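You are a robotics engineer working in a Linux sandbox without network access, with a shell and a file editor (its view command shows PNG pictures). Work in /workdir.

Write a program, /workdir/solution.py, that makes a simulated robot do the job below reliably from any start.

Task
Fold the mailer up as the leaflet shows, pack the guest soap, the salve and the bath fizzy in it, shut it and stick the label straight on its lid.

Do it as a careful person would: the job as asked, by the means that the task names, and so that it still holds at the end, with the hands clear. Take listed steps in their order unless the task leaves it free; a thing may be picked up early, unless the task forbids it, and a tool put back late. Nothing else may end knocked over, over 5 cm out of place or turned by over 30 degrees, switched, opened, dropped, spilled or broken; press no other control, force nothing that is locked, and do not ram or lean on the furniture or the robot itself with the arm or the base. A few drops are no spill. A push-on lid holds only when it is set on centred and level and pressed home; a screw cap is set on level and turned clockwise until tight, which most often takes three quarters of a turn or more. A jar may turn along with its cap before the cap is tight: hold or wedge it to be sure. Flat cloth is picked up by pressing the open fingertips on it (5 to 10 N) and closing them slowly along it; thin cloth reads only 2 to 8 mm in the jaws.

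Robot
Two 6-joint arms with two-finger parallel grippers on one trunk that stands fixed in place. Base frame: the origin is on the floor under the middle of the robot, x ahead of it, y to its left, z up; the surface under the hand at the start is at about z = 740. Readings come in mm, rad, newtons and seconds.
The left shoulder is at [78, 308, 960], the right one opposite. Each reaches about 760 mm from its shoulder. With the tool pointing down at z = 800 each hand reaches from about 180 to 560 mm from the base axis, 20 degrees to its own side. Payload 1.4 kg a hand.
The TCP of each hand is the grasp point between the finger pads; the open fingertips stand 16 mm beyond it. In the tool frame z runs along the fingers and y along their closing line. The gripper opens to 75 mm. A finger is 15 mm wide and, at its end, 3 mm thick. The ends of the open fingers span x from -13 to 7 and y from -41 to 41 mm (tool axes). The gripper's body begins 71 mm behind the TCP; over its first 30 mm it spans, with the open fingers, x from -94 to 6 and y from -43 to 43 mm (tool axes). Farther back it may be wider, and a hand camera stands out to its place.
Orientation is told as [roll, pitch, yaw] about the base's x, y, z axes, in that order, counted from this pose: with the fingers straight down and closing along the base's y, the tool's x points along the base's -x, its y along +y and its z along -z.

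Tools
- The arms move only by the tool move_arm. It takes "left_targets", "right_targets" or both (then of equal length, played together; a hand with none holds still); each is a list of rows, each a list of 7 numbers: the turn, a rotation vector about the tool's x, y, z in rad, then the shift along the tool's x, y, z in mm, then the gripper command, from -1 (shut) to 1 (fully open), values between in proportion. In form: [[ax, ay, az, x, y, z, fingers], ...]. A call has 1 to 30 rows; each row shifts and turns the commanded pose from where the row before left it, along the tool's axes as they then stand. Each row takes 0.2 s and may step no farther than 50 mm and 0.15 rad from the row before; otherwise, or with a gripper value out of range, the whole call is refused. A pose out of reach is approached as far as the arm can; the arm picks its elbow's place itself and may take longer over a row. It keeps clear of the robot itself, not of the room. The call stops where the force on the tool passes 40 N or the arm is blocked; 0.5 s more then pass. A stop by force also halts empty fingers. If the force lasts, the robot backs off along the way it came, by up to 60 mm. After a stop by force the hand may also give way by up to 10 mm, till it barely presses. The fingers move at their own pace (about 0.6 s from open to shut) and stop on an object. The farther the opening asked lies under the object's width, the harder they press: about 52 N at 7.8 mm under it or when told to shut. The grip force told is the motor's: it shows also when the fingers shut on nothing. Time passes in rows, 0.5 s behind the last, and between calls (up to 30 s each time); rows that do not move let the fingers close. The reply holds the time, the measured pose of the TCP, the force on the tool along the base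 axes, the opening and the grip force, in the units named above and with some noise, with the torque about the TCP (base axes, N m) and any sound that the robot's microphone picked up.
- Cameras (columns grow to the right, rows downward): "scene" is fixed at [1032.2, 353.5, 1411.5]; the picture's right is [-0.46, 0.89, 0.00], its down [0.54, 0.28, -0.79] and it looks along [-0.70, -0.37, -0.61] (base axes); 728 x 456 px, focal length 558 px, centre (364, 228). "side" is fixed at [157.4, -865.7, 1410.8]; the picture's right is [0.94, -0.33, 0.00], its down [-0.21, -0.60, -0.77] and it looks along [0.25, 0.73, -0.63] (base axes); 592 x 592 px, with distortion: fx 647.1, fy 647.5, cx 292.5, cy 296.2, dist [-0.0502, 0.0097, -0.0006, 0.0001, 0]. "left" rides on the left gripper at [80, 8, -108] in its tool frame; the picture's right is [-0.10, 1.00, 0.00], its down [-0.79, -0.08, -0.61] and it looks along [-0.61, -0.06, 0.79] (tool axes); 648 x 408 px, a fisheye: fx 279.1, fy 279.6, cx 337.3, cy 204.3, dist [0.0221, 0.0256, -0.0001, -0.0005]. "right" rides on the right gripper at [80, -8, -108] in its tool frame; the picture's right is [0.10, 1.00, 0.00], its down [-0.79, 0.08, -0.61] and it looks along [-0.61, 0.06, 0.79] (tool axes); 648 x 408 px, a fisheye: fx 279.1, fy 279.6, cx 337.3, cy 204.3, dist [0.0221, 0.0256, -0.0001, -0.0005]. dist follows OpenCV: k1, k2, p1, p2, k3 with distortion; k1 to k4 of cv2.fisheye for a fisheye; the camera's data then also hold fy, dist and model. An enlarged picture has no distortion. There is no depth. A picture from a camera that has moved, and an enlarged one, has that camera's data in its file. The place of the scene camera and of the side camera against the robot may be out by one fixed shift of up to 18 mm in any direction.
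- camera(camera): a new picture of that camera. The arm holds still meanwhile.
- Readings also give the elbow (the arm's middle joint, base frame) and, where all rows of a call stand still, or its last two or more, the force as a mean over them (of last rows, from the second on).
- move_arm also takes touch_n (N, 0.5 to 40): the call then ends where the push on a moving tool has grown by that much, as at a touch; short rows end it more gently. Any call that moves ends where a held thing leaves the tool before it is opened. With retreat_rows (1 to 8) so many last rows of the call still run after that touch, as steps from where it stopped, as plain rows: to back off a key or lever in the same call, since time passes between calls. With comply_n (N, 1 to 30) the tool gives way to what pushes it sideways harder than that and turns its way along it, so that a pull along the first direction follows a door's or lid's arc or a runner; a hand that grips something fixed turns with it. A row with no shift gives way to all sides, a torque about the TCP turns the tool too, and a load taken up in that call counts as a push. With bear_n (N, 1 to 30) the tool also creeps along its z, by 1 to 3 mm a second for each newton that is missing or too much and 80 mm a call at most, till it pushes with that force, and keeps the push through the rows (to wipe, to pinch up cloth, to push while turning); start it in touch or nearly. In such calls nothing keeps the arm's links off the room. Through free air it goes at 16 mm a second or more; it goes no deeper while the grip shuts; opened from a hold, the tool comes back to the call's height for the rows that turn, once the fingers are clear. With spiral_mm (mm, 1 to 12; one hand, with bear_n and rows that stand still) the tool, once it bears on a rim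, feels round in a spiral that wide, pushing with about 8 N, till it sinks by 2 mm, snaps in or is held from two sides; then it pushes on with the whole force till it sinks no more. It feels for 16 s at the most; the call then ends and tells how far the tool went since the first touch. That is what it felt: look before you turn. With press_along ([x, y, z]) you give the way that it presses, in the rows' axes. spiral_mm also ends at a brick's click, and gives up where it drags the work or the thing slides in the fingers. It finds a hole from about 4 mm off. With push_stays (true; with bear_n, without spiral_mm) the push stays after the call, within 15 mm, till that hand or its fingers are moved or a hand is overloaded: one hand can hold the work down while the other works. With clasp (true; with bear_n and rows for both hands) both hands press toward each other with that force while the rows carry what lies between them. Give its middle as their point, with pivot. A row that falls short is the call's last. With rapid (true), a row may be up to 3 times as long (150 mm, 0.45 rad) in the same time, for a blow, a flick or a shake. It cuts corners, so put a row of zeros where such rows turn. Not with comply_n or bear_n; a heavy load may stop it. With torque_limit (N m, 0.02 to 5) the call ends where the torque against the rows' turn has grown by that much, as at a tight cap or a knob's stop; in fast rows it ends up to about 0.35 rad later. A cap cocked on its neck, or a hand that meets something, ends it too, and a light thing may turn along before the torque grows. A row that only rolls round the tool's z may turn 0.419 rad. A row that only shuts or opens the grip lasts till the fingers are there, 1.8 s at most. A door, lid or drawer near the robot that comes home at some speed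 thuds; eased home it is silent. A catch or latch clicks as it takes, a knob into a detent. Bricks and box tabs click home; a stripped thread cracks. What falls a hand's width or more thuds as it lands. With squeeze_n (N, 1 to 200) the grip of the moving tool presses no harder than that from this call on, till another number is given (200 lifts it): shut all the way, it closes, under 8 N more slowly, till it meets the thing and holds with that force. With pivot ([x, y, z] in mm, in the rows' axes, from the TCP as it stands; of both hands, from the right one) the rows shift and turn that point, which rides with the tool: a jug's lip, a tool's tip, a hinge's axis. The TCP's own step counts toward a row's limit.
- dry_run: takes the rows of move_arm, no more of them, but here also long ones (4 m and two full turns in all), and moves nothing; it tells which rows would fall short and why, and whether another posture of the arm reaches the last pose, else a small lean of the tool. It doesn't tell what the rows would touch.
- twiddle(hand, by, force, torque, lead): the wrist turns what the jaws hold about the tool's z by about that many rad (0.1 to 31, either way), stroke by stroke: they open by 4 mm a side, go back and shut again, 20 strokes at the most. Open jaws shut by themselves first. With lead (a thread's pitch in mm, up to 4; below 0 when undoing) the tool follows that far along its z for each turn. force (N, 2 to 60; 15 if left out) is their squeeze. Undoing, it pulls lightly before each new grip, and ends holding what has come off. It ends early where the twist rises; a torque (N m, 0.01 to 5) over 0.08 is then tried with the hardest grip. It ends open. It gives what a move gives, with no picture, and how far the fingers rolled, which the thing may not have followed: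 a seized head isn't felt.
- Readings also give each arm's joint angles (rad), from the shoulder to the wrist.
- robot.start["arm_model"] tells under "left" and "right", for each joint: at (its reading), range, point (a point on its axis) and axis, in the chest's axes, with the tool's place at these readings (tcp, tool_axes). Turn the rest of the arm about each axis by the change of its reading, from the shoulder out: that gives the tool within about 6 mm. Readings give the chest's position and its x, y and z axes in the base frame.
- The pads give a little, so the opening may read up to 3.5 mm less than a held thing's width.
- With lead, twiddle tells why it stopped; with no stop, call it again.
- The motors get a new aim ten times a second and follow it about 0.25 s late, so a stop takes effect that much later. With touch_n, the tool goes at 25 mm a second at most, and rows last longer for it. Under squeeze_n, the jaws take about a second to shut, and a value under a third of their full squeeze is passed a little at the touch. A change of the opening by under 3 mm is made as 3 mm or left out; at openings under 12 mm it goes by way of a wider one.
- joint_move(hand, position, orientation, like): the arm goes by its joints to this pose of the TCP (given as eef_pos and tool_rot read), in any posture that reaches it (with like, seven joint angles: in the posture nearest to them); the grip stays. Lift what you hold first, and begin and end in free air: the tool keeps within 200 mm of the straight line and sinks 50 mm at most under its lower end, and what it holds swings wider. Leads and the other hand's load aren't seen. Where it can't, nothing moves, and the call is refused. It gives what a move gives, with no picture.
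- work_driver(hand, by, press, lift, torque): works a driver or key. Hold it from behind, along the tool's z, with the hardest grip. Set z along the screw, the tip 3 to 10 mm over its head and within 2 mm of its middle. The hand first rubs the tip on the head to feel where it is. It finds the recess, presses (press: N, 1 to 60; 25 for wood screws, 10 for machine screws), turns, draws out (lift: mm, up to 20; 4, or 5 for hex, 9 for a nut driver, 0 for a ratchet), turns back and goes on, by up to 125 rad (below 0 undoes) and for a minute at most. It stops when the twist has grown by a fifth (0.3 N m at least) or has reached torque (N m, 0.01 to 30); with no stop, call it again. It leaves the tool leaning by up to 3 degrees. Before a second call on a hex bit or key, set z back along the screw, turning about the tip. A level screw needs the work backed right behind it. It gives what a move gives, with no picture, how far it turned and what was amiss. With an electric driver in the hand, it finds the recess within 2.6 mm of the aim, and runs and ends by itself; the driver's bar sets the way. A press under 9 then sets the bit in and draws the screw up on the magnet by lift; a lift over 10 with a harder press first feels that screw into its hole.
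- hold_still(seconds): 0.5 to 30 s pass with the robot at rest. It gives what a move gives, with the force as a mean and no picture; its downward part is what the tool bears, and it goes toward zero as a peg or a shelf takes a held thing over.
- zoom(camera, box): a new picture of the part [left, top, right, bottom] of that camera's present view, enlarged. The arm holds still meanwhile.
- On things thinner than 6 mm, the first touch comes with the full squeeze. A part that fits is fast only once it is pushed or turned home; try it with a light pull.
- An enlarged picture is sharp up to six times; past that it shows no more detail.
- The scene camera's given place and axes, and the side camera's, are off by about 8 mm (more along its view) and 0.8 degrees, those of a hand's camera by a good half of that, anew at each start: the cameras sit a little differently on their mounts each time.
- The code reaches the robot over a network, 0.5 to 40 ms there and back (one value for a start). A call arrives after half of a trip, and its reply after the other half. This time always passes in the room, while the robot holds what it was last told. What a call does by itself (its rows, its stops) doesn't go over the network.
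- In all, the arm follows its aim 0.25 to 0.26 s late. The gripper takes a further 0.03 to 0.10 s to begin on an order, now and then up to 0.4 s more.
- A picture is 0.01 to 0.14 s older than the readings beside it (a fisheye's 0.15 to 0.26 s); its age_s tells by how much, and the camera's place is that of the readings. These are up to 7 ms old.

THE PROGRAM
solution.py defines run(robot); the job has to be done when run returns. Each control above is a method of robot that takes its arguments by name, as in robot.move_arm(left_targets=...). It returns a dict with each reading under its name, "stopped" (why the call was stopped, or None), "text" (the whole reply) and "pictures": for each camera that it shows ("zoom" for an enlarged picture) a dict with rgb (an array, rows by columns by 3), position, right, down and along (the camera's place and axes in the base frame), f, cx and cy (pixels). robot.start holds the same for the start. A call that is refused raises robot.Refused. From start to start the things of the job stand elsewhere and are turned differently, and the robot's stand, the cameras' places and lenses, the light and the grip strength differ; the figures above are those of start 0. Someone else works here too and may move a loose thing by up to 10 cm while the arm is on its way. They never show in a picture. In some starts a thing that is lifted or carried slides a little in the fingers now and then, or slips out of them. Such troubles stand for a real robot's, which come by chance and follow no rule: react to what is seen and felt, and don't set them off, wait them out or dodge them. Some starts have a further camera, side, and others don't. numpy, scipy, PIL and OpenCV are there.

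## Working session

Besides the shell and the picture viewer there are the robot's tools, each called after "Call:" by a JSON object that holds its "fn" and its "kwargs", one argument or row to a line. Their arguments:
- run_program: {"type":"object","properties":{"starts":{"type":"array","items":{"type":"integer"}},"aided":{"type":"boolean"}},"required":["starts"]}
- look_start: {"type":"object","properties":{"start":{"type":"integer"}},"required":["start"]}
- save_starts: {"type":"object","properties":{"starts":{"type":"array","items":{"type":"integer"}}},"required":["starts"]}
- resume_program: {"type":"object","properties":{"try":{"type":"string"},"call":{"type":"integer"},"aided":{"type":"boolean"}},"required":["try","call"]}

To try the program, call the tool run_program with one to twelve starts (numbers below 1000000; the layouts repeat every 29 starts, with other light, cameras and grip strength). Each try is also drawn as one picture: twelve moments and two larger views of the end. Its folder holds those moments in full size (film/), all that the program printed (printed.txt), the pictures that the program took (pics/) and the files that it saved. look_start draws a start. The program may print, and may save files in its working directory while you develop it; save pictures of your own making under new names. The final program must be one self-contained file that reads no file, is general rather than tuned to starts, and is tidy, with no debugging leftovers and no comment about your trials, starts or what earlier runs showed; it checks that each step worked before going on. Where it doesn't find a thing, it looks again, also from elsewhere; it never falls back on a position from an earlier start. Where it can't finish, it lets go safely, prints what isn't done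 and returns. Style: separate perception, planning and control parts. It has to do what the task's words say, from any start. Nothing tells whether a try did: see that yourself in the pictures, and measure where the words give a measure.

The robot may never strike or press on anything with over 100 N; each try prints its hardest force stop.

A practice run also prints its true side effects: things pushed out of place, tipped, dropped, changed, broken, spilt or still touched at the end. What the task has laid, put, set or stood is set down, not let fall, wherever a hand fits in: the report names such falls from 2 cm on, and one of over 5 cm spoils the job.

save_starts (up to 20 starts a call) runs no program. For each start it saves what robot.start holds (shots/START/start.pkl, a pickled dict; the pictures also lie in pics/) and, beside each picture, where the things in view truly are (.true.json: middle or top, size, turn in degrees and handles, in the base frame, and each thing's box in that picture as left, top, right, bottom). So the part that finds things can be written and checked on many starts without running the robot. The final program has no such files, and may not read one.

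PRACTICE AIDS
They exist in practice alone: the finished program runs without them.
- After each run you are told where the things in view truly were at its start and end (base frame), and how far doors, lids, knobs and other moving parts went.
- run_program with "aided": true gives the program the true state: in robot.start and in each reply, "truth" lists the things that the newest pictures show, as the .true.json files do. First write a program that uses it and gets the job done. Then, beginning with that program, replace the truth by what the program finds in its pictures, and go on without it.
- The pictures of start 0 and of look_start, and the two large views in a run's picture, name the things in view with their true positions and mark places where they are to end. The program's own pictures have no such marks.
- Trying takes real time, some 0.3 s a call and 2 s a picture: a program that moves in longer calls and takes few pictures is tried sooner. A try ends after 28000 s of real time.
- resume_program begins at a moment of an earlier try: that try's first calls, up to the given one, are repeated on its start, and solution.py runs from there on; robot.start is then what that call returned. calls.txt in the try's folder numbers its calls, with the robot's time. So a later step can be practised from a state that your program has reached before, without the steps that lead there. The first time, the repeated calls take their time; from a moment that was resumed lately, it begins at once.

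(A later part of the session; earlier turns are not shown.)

Call:
{"fn": "resume_program", "kwargs": {
  "try": "008_start3",
  "call": 64,
  "aided": true
}}

```text
start 3: the program ran to its end; ended at 227 s after 40 calls; force stops 3, the hardest at 45 N; side effects: wj mailer is still touched; picture: runs/011_start3/film.png
truly, at the start (base frame, mm): mailer middle [417.0, -44.0, 741.0], turned -102.0 degrees; guest soap middle [525.0, 282.0, 757.0], turned 115.0 degrees; mailer inside top [420.0, -45.0, 743.0], turned -102.0 degrees; salve middle [602.0, 278.0, 756.0], turned 107.0 degrees; bath fizzy middle [620.0, 357.0, 756.0], turned -68.0 degrees; label middle [502.0, -438.0, 815.0], turned -72.0 degrees; body wash bottle middle [249.0, 667.0, 1155.0], turned 3.0 degrees; body wash bottle middle [368.0, 668.0, 1155.0], turned -3.0 degrees; body lotion bottle middle [249.0, 666.0, 842.0], turned 0.0 degrees; body wash bottle middle [309.0, 713.0, 1155.0], turned -1.0 degrees; body lotion bottle middle [132.0, 661.0, 842.0], turned 1.0 degrees; body lotion bottle middle [367.0, 664.0, 842.0], turned 1.0 degrees; body lotion bottle middle [310.0, 706.0, 842.0], turned 7.0 degrees; body wash bottle middle [426.0, 713.0, 1155.0], turned 7.0 degrees; body wash bottle middle [485.0, 672.0, 1155.0], turned 0.0 degrees; body lotion bottle middle [74.0, 706.0, 842.0], turned 5.0 degrees
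truly, at the end (base frame, mm): mailer middle [417.0, -44.0, 741.0], turned -102.0 degrees; guest soap middle [525.0, 282.0, 757.0], turned 115.0 degrees; mailer inside top [420.0, -45.0, 743.0], turned -102.0 degrees; salve middle [602.0, 278.0, 756.0], turned 107.0 degrees; bath fizzy middle [620.0, 357.0, 756.0], turned -68.0 degrees; label middle [502.0, -438.0, 815.0], turned -72.0 degrees; mailer back wall middle [500.0, -62.0, 741.0], turned to -0.0 degrees (shut 90.0, open 0.0); mailer front wall middle [333.0, -27.0, 741.0], turned to -0.0 degrees (shut 90.0, open 0.0); mailer left outer wall middle [442.0, 80.0, 741.0], turned to -0.0 degrees (shut 90.0, open 0.0); mailer right front ear middle [310.0, -145.0, 741.0], turned to -0.0 degrees (shut 90.0, open 0.0); mailer left back ear middle [523.0, 56.0, 741.0], turned to 0.0 degrees (shut 90.0, open 0.0); mailer left wall top middle [449.0, 112.0, 741.0], turned to -0.0 degrees (shut 90.0, open 0.0); mailer left front ear middle [358.0, 90.0, 741.0], turned to -0.0 degrees (shut 90.0, open 0.0); mailer left inner wall middle [455.0, 143.0, 741.0], turned to 0.0 degrees (shut 90.0, open 0.0); mailer lid middle [583.0, -79.0, 741.0], turned to 0.0 degrees (shut 90.0, open 0.0); mailer right outer wall middle [391.0, -169.0, 741.0], turned to -0.0 degrees (shut 90.0, open 0.0)
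truly, parts that move: mailer right inner wall turns from 90 (shut) to 0 (open) degrees: 0 at the start, 0 to 0 on the way, 0 at the end; mailer right wall top turns from 90 (shut) to 0 (open) degrees: 0 at the start, 0 to 0 on the way, -0 at the end; mailer right front ear turns from 90 (shut) to 0 (open) degrees: -0 at the start, -0 to -0 on the way, -0 at the end; mailer right outer wall turns from 90 (shut) to 0 (open) degrees: -0 at the start, -0 to -0 on the way, -0 at the end; mailer left front ear turns from 90 (shut) to 0 (open) degrees: -0 at the start, -0 to -0 on the way, -0 at the end; mailer right back ear turns from 90 (shut) to 0 (open) degrees: 0 at the start, 0 to 0 on the way, 0 at the end; mailer left inner wall turns from 90 (shut) to 0 (open) degrees: 0 at the start, 0 to 0 on the way, 0 at the end; mailer left wall top turns from 90 (shut) to 0 (open) degrees: 0 at the start, 0 to 0 on the way, -0 at the end
```

```bash
cd /workdir; ./last.sh
```

```text
runs/011_start3 08:34
push L[-30.8  25.3   5. ] F[-4. -6. 14.] g0.0 R[  36.4 -122.     0.2] F[  1. -18.  28.] g0.0 |  | box [ 417.  -44.  741. -102.    0.]
a10 R[  37.  -109.2    7.4] F[-1. -0. -2.] g0.0 |  | box [ 417.  -44.  741. -102.    0.]
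a25 R[  34.  -104.1   21.1] F[-1. -0. -3.] g0.0 |  | box [ 417.  -44.  741. -102.    0.]
a45 R[ 34.4 -92.4  35.7] F[-4.  1. -3.] g0.0 |  | box [ 417.  -44.  741. -102.    0.]
a60 R[ 35.3 -82.1  43.5] F[ 0.  0. -3.] g0.0 |  | box [ 417.  -44.  741. -102.    0.]
free R[  34.3 -138.6   30.9] F[3. 1. 3.] g0.0 |  | box [ 417.  -44.  741. -102.    0.]
wait2 |  | box [ 417.  -44.  741. -102.    0.]
wait5 |  | box [ 417.  -44.  741. -102.    0.]
wait10 |  | box [ 417.  -44.  741. -102.    0.]
CHECKPOINT f60 call 81
   [82] stopped in row 7 (right hand): the force on the tool passed its limit at 45 N (the readings are from after the stop); the commanded pose is now the measured one
up R[  37.1 -127.9    2.1] F[ 4. -1.  4.] g0.0 |  | box [ 417.  -44.  741. -102.    0.]
top90 R[ 35.9 -51.9  43.3] F[ 4. -3.  1.] g0.0 |  | box [ 417.  -44.  741. -102.    0.]
free R[  35.5 -134.    30.1] F[1. 0. 3.] g0.0 |  | box [ 417.  -44.  741. -102.    0.]
wait2 |  | box [ 417.  -44.  741. -102.    0.]
wait10 |  | box [ 417.  -44.  741. -102.    0.]
   [89] stopped in row 7 (right hand): the force on the tool passed its limit at 44 N (the readings are from after the stop); the commanded pose is now the measured one
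up R[  36.4 -129.9    1.5] F[-1. -3. 10.] g0.0 |  | box [ 417.  -44.  741. -102.    0.]
top120 R[ 39.9 -28.9  28.9] F[ 3. -3.  2.] g0.0 |  | box [ 417.  -44.  741. -102.    0.]
free R[  37.3 -131.    30. ] F[ 1. -0.  3.] g0.0 |  | box [ 417.  -44.  741. -102.    0.]
wait2 |  | box [ 417.  -44.  741. -102.    0.]
wait10 |  | box [ 417.  -44.  741. -102.    0.]
   [96] stopped in row 7 (right hand): the force on the tool passed its limit at 44 N (the readings are from after the stop); the commanded pose is now the measured one
up R[  39.1 -129.6    1.2] F[-0. -1. 11.] g0.0 |  | box [ 417.  -44.  741. -102.    0.]
top150 R[ 43.9 -13.3   6.4] F[ 3. -3.  2.] g0.0 |  | box [ 417.  -44.  741. -102.    0.]
free R[  40.5 -129.8   29.1] F[-0.  0.  3.] g0.0 |  | box [ 417.  -44.  741. -102.    0.]
wait2 |  | box [ 417.  -44.  741. -102.    0.]
wait10 |  | box [ 417.  -44.  741. -102.    0.]
wait30 |  | box [ 417.  -44.  741. -102.    0.]
wait30 |  | box [ 417.  -44.  741. -102.    0.]
```

View /workdir/tmp/m.png

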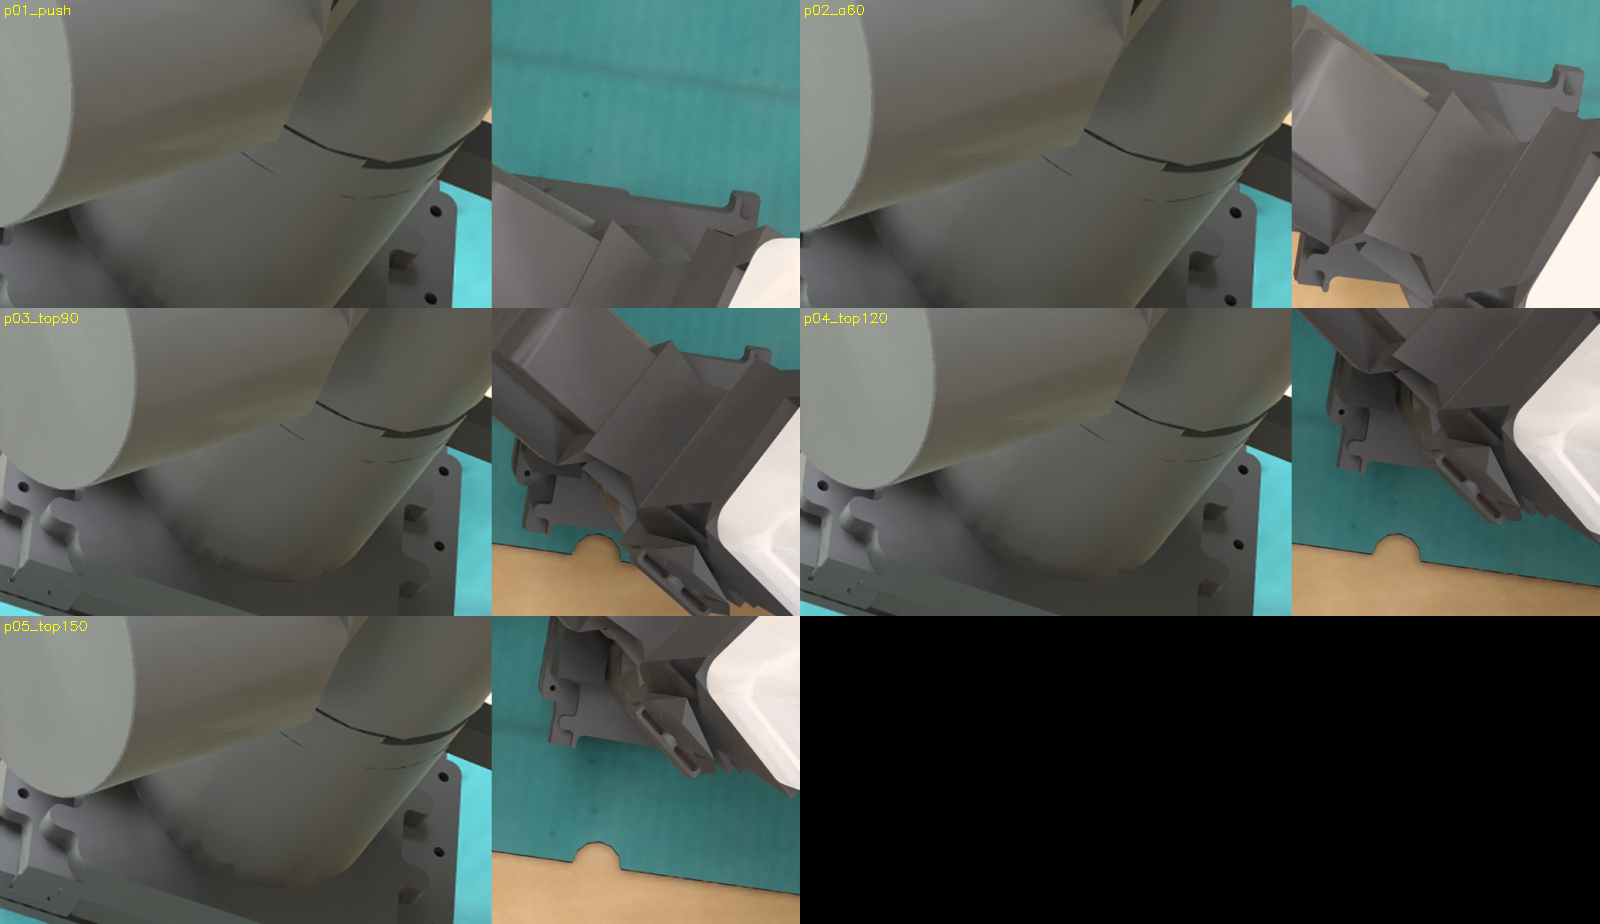

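```bash
cd /workdir; cat > exp/a5.py <<'EOF'
import sys; sys.path.insert(0,'/workdir')
from lib import *
import pickle,glob
np.set_printoptions(suppress=True,linewidth=160,precision=2)
R=[]
for f in sys.argv[1:]:
    for r in pickle.load(open(f,'rb')):
        if r[5]: break
        R.append(r)
E=[];T=[]
for h,cmd,rd,F,Tq,_ in R:
    q=joint_angles(h,rd); e=joint_angles(h,cmd)-q
    if h=='left': F=F*[1,-1,1]; Tq=Tq*[-1,1,-1]
    tip,P,D=arm_chain(q); tcp=apply(tip,-TIP_FROM_TCP)
    tau=-(np.cross(D,(tcp-P)/1000)@F+D@Tq); E.append(e); T.append(tau)
E=np.array(E);T=np.array(T); print(len(E))
for j in range(6):
    k=np.polyfit(E[:,j],T[:,j],1); print(j,k,'res',np.std(T[:,j]-np.polyval(k,E[:,j])).round(3),'|e| pct mrad',np.percentile(np.abs(E[:,j])*1e3,[25,50,75,100]),'|tau|',np.percentile(np.abs(T[:,j]),[25,50,75,100]))
for e,t in list(zip(E,T))[:22]: print((e*1e3).round(1),t)
EOF
python3 exp/a5.py runs/009*/rec.pkl runs/01[01]*/rec.pkl
```

```text
69
0 [252.81   0.01] res 0.643 |e| pct mrad [ 1.8   2.68  4.95 18.04] |tau| [0.2  0.53 1.62 4.66]
1 [208.79   0.25] res 1.015 |e| pct mrad [ 2.58  3.77  5.89 26.51] |tau| [0.42 0.79 1.69 6.84]
2 [65.43  0.29] res 1.158 |e| pct mrad [ 1.54  2.99  4.53 16.19] |tau| [0.32 0.67 1.3  4.62]
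3 [35.06  0.11] res 0.783 |e| pct mrad [ 4.41  7.25 13.93 62.19] |tau| [0.17 0.38 0.74 4.77]
4 [21.99 -0.01] res 0.398 |e| pct mrad [ 6.53  8.39 12.59 40.65] |tau| [0.19 0.32 0.58 2.27]
5 [13.63 -0.02] res 0.176 |e| pct mrad [ 3.81  5.94 11.08 42.79] |tau| [0.06 0.12 0.2  1.27]
[ 0.7 -1.6  7.8 -7.2 -8.1 10.7] [-0.48 -0.91 -2.57 -1.73  0.15  0.08]
[-2.1  7.  -7.1  1.7 -7.   3.8] [-0.52 -0.12 -0.93 -0.7   0.19 -0.01]
[  0.2   2.6   7.1 -12.9  -7.8  10. ] [-0.08  1.12  0.67  0.1   0.17 -0.01]
[  4.5  12.4   4.7 -19.3   8.    5.2] [ 1.19  4.1   1.87 -0.04  0.24 -0.01]
[-1.4  5.8 -4.4 -1.3 -7.4 -3.2] [-0.06  0.82  0.36 -0.19  0.29 -0.12]
[ 3.1  8.2 -0.4 -9.5 -7.4  1.9] [ 0.41  2.11  0.05 -0.93  0.54 -0.15]
[  9.    7.4   1.9 -17.4  -9.    3.3] [ 2.35  2.68  1.84  0.09 -0.19  0.05]
[  7.9   4.6   4.  -16.9  -6.5   0.4] [ 2.34  2.68  1.42 -0.1  -0.17  0.07]
[  7.5   5.5  -0.1 -16.7  -6.3   1.5] [ 2.34  2.46  1.69  0.21 -0.32  0.16]
[ 6.6 -0.6 -0.5 -9.2 -9.3  2.9] [ 1.98  0.94  1.46  0.63 -0.53  0.15]
[  6.   -3.6  -0.5  -5.6 -11.4   4.9] [ 1.98  0.21  1.39  0.91 -0.77  0.2 ]
[ -0.   -2.5  -4.8   5.5 -13.2   0.8] [ 0.61 -0.38  0.73  0.72 -0.59  0.14]
[  1.4  -3.6  -4.3   7.4 -11.3   5.7] [ 0.53 -0.42  0.47  0.57 -0.58  0.16]
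[ 2.4 -5.8 -2.6  5.3 -8.8  4.3] [ 0.06 -0.76 -0.09  0.39 -0.5   0.17]
[ 1.1  1.  -6.2  5.  -5.8 -2.5] [-0.37 -0.61 -0.8  -0.25 -0.12 -0.03]
[ 2.5  7.3 -8.5 -0.5  9.2  3.8] [ 0.17  0.78  0.54 -0.03  0.1  -0.01]
[ 1.1  4.6 -6.7  0.2  5.5  5.7] [ 0.12  0.19 -0.28 -0.36  0.04  0.  ]
[  5.2   5.9  -2.4 -14.1 -14.1  13.6] [ 1.4   1.44  0.02 -0.65 -0.48  0.21]
[  6.9   6.2  -1.7 -18.5 -25.5  16.3] [ 1.81  1.34  0.2  -0.45 -0.76  0.27]
[  6.    6.9  -2.  -18.5 -25.4  17.5] [ 1.91  2.    0.71 -0.38 -0.75  0.23]
[  2.5  -1.9  -0.7 -10.8 -11.9  12.9] [ 0.32 -0.69 -1.21 -0.62 -0.32  0.12]
[  3.1  -2.8  -1.7  -5.5 -12.6  11.4] [ 0.71 -0.18  0.68  0.64 -0.4   0.08]
```

```bash
cd /workdir; cat > exp/e6.py <<'EOF'
def run(robot):
    job=begin(robot); rig=job.rig; h='right'; out=[]
    F=lambda x,y,z:grip((100+x,y,z),-30,(10,-20))
    def rec(tag,pic=True):
        Fs=[];Ts=[]
        for i in range(4): rig.wait(0.5); Fs.append(rig.readings[h+'_mean force']); Ts.append(rig.readings[h+'_ft_torque'])
        e=joint_angles(h,rig.command[h])-joint_angles(h,rig.read(h)); d=None
        if pic:
            v=rig.look(h); s=locate_camera(v,job.box); d=(s@inverse(v.pose)@rig.tip(h))[:3,3]-[100,0,0]
        out.append((rig.command[h],rig.read(h),np.mean(Fs,0),np.mean(Ts,0),d))
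        say(tag,'read',apply(inverse(job.box),rig.tip(h)[:3,3])-[100,0,0],'seen',d,'F0',Fs[0]@job.box[:3,:3],'F3',Fs[3]@job.box[:3,:3],'e',e*1e3)
    tr(job,R=F(0,0,60)); rec('free')
    rd=rig.readings; p=np.array(rd[h+'_eef_pos']); 
    rig.note(rig.robot.joint_move(hand=h,position=(p+[0,0,-10]).tolist(),orientation=rd[h+'_tool_rot'],like=rd[h+'_joint angles'])); say(np.array(rig.readings[h+'_eef_pos'])-p,rig.readings['clock'])
    rig.command[h]=pose((0,0,-10))@out[-1][1]; rec('jm',False)
    mv(job,60,R=F(0,0,10))
    for c in [(0,0,6),(0,0,2),(0,0,-1),(0,0,-5),(4,0,-5),(8,0,-5),(0,0,-5),(-4,0,-5),(-8,0,-5),(0,0,-5),(0,3,-5),(0,6,-5),(0,0,-5),(0,-3,-5),(0,-6,-5),(0,0,-5),(0,0,0),(0,0,8)]:
        mv(job,30,R=F(*c)); rec(str(c))
    pickle.dump(out,open('out.pkl','wb'))
EOF
python3 build.py exp/e6.py runs/008_start3/ck_survey.pkl
```

```text
resume at call 64
```

Call:
{"fn": "resume_program", "kwargs": {
  "try": "008_start3",
  "call": 64
}}

```text
start 3: the program ran to its end; ended at 169 s after 120 calls; force stops 0; side effects: none; picture: runs/012_start3/film.png
truly, at the start (base frame, mm): mailer middle [417.0, -44.0, 741.0], turned -102.0 degrees; guest soap middle [525.0, 282.0, 757.0], turned 115.0 degrees; mailer inside top [420.0, -45.0, 743.0], turned -102.0 degrees; salve middle [602.0, 278.0, 756.0], turned 107.0 degrees; bath fizzy middle [620.0, 357.0, 756.0], turned -68.0 degrees; label middle [502.0, -438.0, 815.0], turned -72.0 degrees; body wash bottle middle [249.0, 667.0, 1155.0], turned 3.0 degrees; body wash bottle middle [368.0, 668.0, 1155.0], turned -3.0 degrees; body lotion bottle middle [249.0, 666.0, 842.0], turned 0.0 degrees; body wash bottle middle [309.0, 713.0, 1155.0], turned -1.0 degrees; body lotion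 bottle middle [132.0, 661.0, 842.0], turned 1.0 degrees; body lotion bottle middle [367.0, 664.0, 842.0], turned 1.0 degrees; body lotion bottle middle [310.0, 706.0, 842.0], turned 7.0 degrees; body wash bottle middle [426.0, 713.0, 1155.0], turned 7.0 degrees; body wash bottle middle [485.0, 672.0, 1155.0], turned 0.0 degrees; body lotion bottle middle [74.0, 706.0, 842.0], turned 5.0 degrees
truly, at the end (base frame, mm): mailer middle [418.0, -44.0, 742.0], turned -102.0 degrees; guest soap middle [525.0, 282.0, 757.0], turned 115.0 degrees; mailer inside top [422.0, -45.0, 743.0], turned -102.0 degrees; salve middle [602.0, 278.0, 756.0], turned 107.0 degrees; bath fizzy middle [620.0, 357.0, 756.0], turned -68.0 degrees; label middle [502.0, -438.0, 815.0], turned -72.0 degrees; mailer right outer wall middle [392.0, -169.0, 741.0], turned to -0.0 degrees (shut 90.0, open 0.0); mailer right wall top middle [386.0, -201.0, 742.0], turned to 0.1 degrees (shut 90.0, open 0.0); mailer right front ear middle [311.0, -144.0, 742.0], turned to 0.0 degrees (shut 90.0, open 0.0); mailer right inner wall middle [379.0, -232.0, 742.0], turned to -0.0 degrees (shut 90.0, open 0.0); mailer right back ear middle [476.0, -179.0, 742.0], turned to 0.0 degrees (shut 90.0, open 0.0); mailer front wall middle [335.0, -27.0, 742.0], turned to 0.0 degrees (shut 90.0, open 0.0); mailer back wall middle [502.0, -62.0, 742.0], turned to 0.0 degrees (shut 90.0, open 0.0); mailer right lid wing middle [563.0, -185.0, 742.0], turned to 0.0 degrees (shut 90.0, open 0.0); mailer lid middle [584.0, -79.0, 742.0], turned to -0.0 degrees (shut 90.0, open 0.0); mailer left outer wall middle [444.0, 81.0, 742.0], turned to -0.0 degrees (shut 90.0, open 0.0)
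truly, parts that move: mailer right inner wall turns from 90 (shut) to 0 (open) degrees: 0 at the start, 0 to 0 on the way, -0 at the end; mailer right wall top turns from 90 (shut) to 0 (open) degrees: 0 at the start, 0 to 0.1 on the way, 0.1 at the end; mailer right front ear turns from 90 (shut) to 0 (open) degrees: -0 at the start, -0 to -0 on the way, 0 at the end; mailer right outer wall turns from 90 (shut) to 0 (open) degrees: -0 at the start, -0 to -0 on the way, -0 at the end; mailer left front ear turns from 90 (shut) to 0 (open) degrees: -0 at the start, -0 to -0 on the way, -0 at the end; mailer right back ear turns from 90 (shut) to 0 (open) degrees: 0 at the start, 0 to 0 on the way, 0 at the end; mailer left inner wall turns from 90 (shut) to 0 (open) degrees: 0 at the start, 0 to 0 on the way, 0 at the end; mailer left wall top turns from 90 (shut) to 0 (open) degrees: 0 at the start, 0 to 0 on the way, 0 at the end
```

```bash
cd /workdir; ./last.sh; cat > exp/a6.py <<'EOF'
import sys; sys.path.insert(0,'/workdir')
from lib import *
import pickle,glob
np.set_printoptions(suppress=True,linewidth=160,precision=2)
E=[];T=[];h='right'
for cmd,rd,F,Tq,_ in pickle.load(open(sys.argv[1],'rb'))[1:]:
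    q=joint_angles(h,rd); e=joint_angles(h,cmd)-q
    tip,P,D=arm_chain(q); tcp=apply(tip,-TIP_FROM_TCP)
    tau=-(np.cross(D,(tcp-P)/1000)@F+D@Tq); E.append(e); T.append(tau)
E=np.array(E);T=np.array(T)
for j in range(6):
    k=np.polyfit(E[:,j],T[:,j],1); print(j,k,'res',np.std(T[:,j]-np.polyval(k,E[:,j])).round(3))
print(T)
EOF
python3 exp/a6.py runs/012*/out.pkl
```

```text
runs/012_start3 08:37
free read [ 0.5 -1.2 59.2] seen [ 0.2 -1.2 59. ] F0 [ 2.8 -3.6  0.9] F3 [ 3.1 -3.3  1.1] e [  1.6  -3.6   4.7 -10.3   5.   -2.8]
[-0.3 -0.2 -8.8] 76.6
jm read [ 0.8 -1.5 50.4] seen None F0 [-0.4  0.   2.4] F3 [-0.  -0.2  2.6] e [ 0.5  3.1  2.7 -8.4  0.8 -1.3]
(0, 0, 6) read [ 0.6 -1.2  6. ] seen [ 0.  -1.4  6.3] F0 [ 1.8 -2.3  2.1] F3 [ 1.8 -2.5  2.1] e [  2.3   0.1   3.8 -12.    5.9  -4.2]
(0, 0, 2) read [ 1.  -1.2  4.4] seen [-0.  -0.7  5.3] F0 [ 2.5 -3.9 11.3] F3 [ 2.4 -3.4 11.4] e [  2.1   7.5   4.9 -20.8   3.6  -4.2]
(0, 0, -1) read [ 1.2 -1.3  3.5] seen [-0.4 -1.   4.9] F0 [ 1.4 -4.7 19.2] F3 [ 1.6 -4.4 19.1] e [ -0.7  13.9   5.4 -28.7  -2.6  -2.6]
(0, 0, -5) read [ 1.9 -1.3  2.6] seen [-0.1 -0.9  5.2] F0 [ 2.  -8.1 29.3] F3 [ 1.6 -7.9 28.8] e [ -1.2  23.3   8.  -43.4  -6.1  -0.6]
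(4, 0, -5) read [ 2.3 -0.9  3. ] seen [ 0.1 -1.1  5.2] F0 [-1.6 -7.8 28.1] F3 [-1.5 -8.  28. ] e [ -6.   23.5   7.7 -32.8  -4.2  -8.3]
(8, 0, -5) read [ 2.9 -0.6  2.8] seen [-0.1 -1.2  5.3] F0 [-1.8 -8.6 29.6] F3 [-1.8 -8.8 29.2] e [ -5.9  21.8   9.2 -24.7   8.6 -12.6]
(0, 0, -5) read [ 1.8 -1.2  2.2] seen [-0.2 -1.   4.9] F0 [ 2.9 -9.4 29.3] F3 [ 3.  -9.6 29.1] e [ -4.4  22.3   5.  -37.1 -12.2   1.2]
(-4, 0, -5) read [ 1.1 -1.1  2.4] seen [-0.2 -1.1  4.8] F0 [ 3.7 -9.8 29.2] F3 [ 3.1 -9.5 28.9] e [ -1.8  24.2   3.2 -43.4 -20.    5.6]
(-8, 0, -5) read [ 0.6 -1.1  2.6] seen [-0.2 -0.8  4.9] F0 [ 4.3 -9.2 28.5] F3 [ 4.2 -9.  27.9] e [ -2.4  23.8   4.1 -53.7 -34.6  12.6]
(0, 0, -5) read [ 1.7 -0.6  2.6] seen [-0.3 -1.   5.2] F0 [-1.1 -8.2 29.4] F3 [-0.7 -8.2 29.2] e [ -5.7  23.2   4.4 -34.3 -17.5  -1.9]
(0, 3, -5) read [ 2.2 -0.3  1.5] seen [-0.4 -0.8  5.1] F0 [  1.7 -11.7  30. ] F3 [  1.5 -11.4  29.7] e [ -5.4  21.7   5.4 -44.4  -9.8  -6. ]
(0, 6, -5) read [ 2.6 -0.1  0.9] seen [-0.  -0.7  4.7] F0 [  1.4 -12.3  30.1] F3 [  1.4 -11.8  30.3] e [ -5.8  22.7   3.4 -51.6  -3.8 -10.8]
(0, 0, -5) read [ 1.4 -0.3  2.9] seen [-0.3 -0.9  5.3] F0 [ 0.4 -6.4 28.8] F3 [ 0.7 -6.6 28.7] e [ -2.3  23.1   8.  -38.8 -10.   -0.9]
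(0, -3, -5) read [ 1.2 -0.6  3. ] seen [-0.2 -1.   5.1] F0 [ 0.3 -5.7 27.4] F3 [ 0.6 -5.6 27.5] e [ -4.1  21.7   5.1 -23.6 -21.6   3.8]
(0, -6, -5) read [ 1.1 -0.6  3.1] seen [-0.1 -1.1  5.1] F0 [ 0.7 -5.  25.3] F3 [ 0.5 -4.7 25.1] e [ -1.8  19.1   6.6 -14.5 -26.5   9.4]
(0, 0, -5) read [1.5 0.1 2.6] seen [-0.2 -0.9  5. ] F0 [  1.6 -11.2  28.7] F3 [  1.7 -10.5  28.5] e [ -7.1  21.5   5.6 -32.2 -22.1  -1.2]
(0, 0, 0) read [0.9 0.4 4.1] seen [-0.1 -1.   5.3] F0 [-2.1 -2.8 14.1] F3 [-2.  -2.9 14.4] e [ -4.8  12.2   0.6 -12.6 -16.1  -1.8]
(0, 0, 8) read [1.  0.8 6.8] seen [ 0.6 -0.9  6.7] F0 [-2.1  1.4 -2.6] F3 [-2.1  1.4 -2.6] e [ 0.6 -3.9 -1.2  5.6 -5.8 -0.1]
0 [231.58  -0.45] res 0.271
1 [342.56   0.39] res 0.48
2 [286.82   0.66] res 1.035
3 [27.31  0.36] res 0.358
4 [13.11  0.01] res 0.169
5 [11.91 -0.02] res 0.048
[[-0.08  0.81  0.57  0.07 -0.03  0.03]
 [ 0.04  0.   -0.96 -0.7  -0.06 -0.02]
 [-0.01  2.87  0.38 -0.62 -0.24  0.02]
 [-0.52  5.42  1.86 -0.36 -0.23  0.  ]
 [-1.15  8.23  2.69 -0.62 -0.23 -0.01]
 [-2.    8.31  3.47 -0.03  0.15 -0.13]
 [-2.23  8.68  3.58 -0.    0.3  -0.2 ]
 [-1.09  7.91  1.91 -0.97 -0.31 -0.01]
 [-1.03  7.83  1.75 -1.1  -0.39  0.02]
 [-0.69  7.47  1.43 -1.29 -0.61  0.07]
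 [-1.95  8.67  3.51 -0.14 -0.02 -0.07]
 [-1.94  8.06  1.8  -1.11  0.02 -0.15]
 [-2.06  8.14  1.75 -1.21  0.13 -0.19]
 [-1.25  8.51  3.48 -0.12 -0.21  0.02]
 [-1.06  8.19  3.49  0.05 -0.32  0.07]
 [-0.8   7.58  3.32  0.14 -0.42  0.11]
 [-1.71  7.75  1.8  -0.97 -0.13 -0.12]
 [-1.17  4.61  2.57  0.4   0.04 -0.01]
 [-0.3  -0.4   0.49  0.46  0.13 -0.02]]
```

```bash
cd /workdir && ls -la . src exp runs && wc -l src/*.py exp/*.py
```

```text
.:
total 140
drwxr-xr-x  9 agent agent  4096 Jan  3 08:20 .
drwxr-xr-x 22 root  root   4096 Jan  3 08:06 ..
-rw-r--r--  1 agent agent   588 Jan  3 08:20 build.py
drwxr-xr-x  2 agent agent  4096 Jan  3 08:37 exp
-rwxr-xr-x  1 agent agent   330 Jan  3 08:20 last.sh
-rw-r--r--  1 agent agent 29104 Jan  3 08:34 lib.py
-rw-r--r--  1 agent agent   585 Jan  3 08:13 mont.py
drwxr-xr-x  2 agent agent  4096 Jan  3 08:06 pics
-rw-r--r--  1 agent agent  1645 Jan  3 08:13 rect.py
drwxr-xr-x 13 agent agent  4096 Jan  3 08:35 runs
drwxr-xr-x 22 agent agent  4096 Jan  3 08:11 shots
-rw-r--r--  1 agent agent 45318 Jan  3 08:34 solution.py
drwxr-xr-x  2 agent agent  4096 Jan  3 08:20 src
drwxr-xr-x  3 agent agent  4096 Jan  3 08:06 start0
-rw-r--r--  1 agent agent  1030 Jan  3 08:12 summ.py
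drwxr-xr-x  2 agent agent  4096 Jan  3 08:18 tmp

exp:
total 68
drwxr-xr-x 2 agent agent 4096 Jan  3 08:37 .
drwxr-xr-x 9 agent agent 4096 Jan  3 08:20 ..
-rw-r--r-- 1 agent agent  624 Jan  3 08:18 a2.py
-rw-r--r-- 1 agent agent 2509 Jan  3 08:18 a3.py
-rw-r--r-- 1 agent agent  708 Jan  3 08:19 a4.py
-rw-r--r-- 1 agent agent  845 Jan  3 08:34 a5.py
-rw-r--r-- 1 agent agent  551 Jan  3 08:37 a6.py
-rw-r--r-- 1 agent agent 4318 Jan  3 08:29 dev.py
-rw-r--r-- 1 agent agent 1140 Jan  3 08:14 e1.py
-rw-r--r-- 1 agent agent 1098 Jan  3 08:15 e2.py
-rw-r--r-- 1 agent agent  166 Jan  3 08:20 e3.py
-rw-r--r-- 1 agent agent  680 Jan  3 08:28 e4.py
-rw-r--r-- 1 agent agent 1230 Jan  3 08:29 e5.py
-rw-r--r-- 1 agent agent 1350 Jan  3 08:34 e6.py
-rw-r--r-- 1 agent agent 3812 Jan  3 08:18 flat.py
-rw-r--r-- 1 agent agent 3361 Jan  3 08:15 lib0.py

runs:
total 52
drwxr-xr-x 13 agent agent 4096 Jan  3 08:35 .
drwxr-xr-x  9 agent agent 4096 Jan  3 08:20 ..
drwxr-xr-x  4 agent agent 4096 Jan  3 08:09 001_start0
drwxr-xr-x  4 agent agent 4096 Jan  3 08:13 003_start7
drwxr-xr-x  4 agent agent 4096 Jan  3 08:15 004_start0
drwxr-xr-x  4 agent agent 4096 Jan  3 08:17 005_start0
drwxr-xr-x  4 agent agent 4096 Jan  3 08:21 006_start3
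drwxr-xr-x  4 agent agent 4096 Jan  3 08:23 007_start3
drwxr-xr-x  4 agent agent 4096 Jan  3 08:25 008_start3
drwxr-xr-x  4 agent agent 4096 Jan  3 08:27 009_start3
drwxr-xr-x  4 agent agent 4096 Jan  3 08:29 010_start3
drwxr-xr-x  4 agent agent 4096 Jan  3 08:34 011_start3
drwxr-xr-x  4 agent agent 4096 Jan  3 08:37 012_start3

src:
total 48
drwxr-xr-x 2 agent agent 4096 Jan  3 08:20 .
drwxr-xr-x 9 agent agent 4096 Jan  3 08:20 ..
-rw-r--r-- 1 agent agent 2807 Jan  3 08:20 00_head.py
-rw-r--r-- 1 agent agent 2802 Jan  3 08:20 10_mailer.py
-rw-r--r-- 1 agent agent 6102 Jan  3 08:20 20_arm.py
-rw-r--r-- 1 agent agent 8005 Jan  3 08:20 30_view.py
-rw-r--r-- 1 agent agent 2141 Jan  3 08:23 40_plan.py
-rw-r--r-- 1 agent agent 5606 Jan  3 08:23 50_control.py
-rw-r--r-- 1 agent agent 1641 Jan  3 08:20 60_job.py
   96 src/00_head.py
   62 src/10_mailer.py
  127 src/20_arm.py
  173 src/30_view.py
   47 src/40_plan.py
  119 src/50_control.py
   40 src/60_job.py
   12 exp/a2.py
   40 exp/a3.py
   14 exp/a4.py
   19 exp/a5.py
   13 exp/a6.py
   78 exp/dev.py
   21 exp/e1.py
   19 exp/e2.py
    4 exp/e3.py
   14 exp/e4.py
   21 exp/e5.py
   19 exp/e6.py
   52 exp/flat.py
   58 exp/lib0.py
 1048 total
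```

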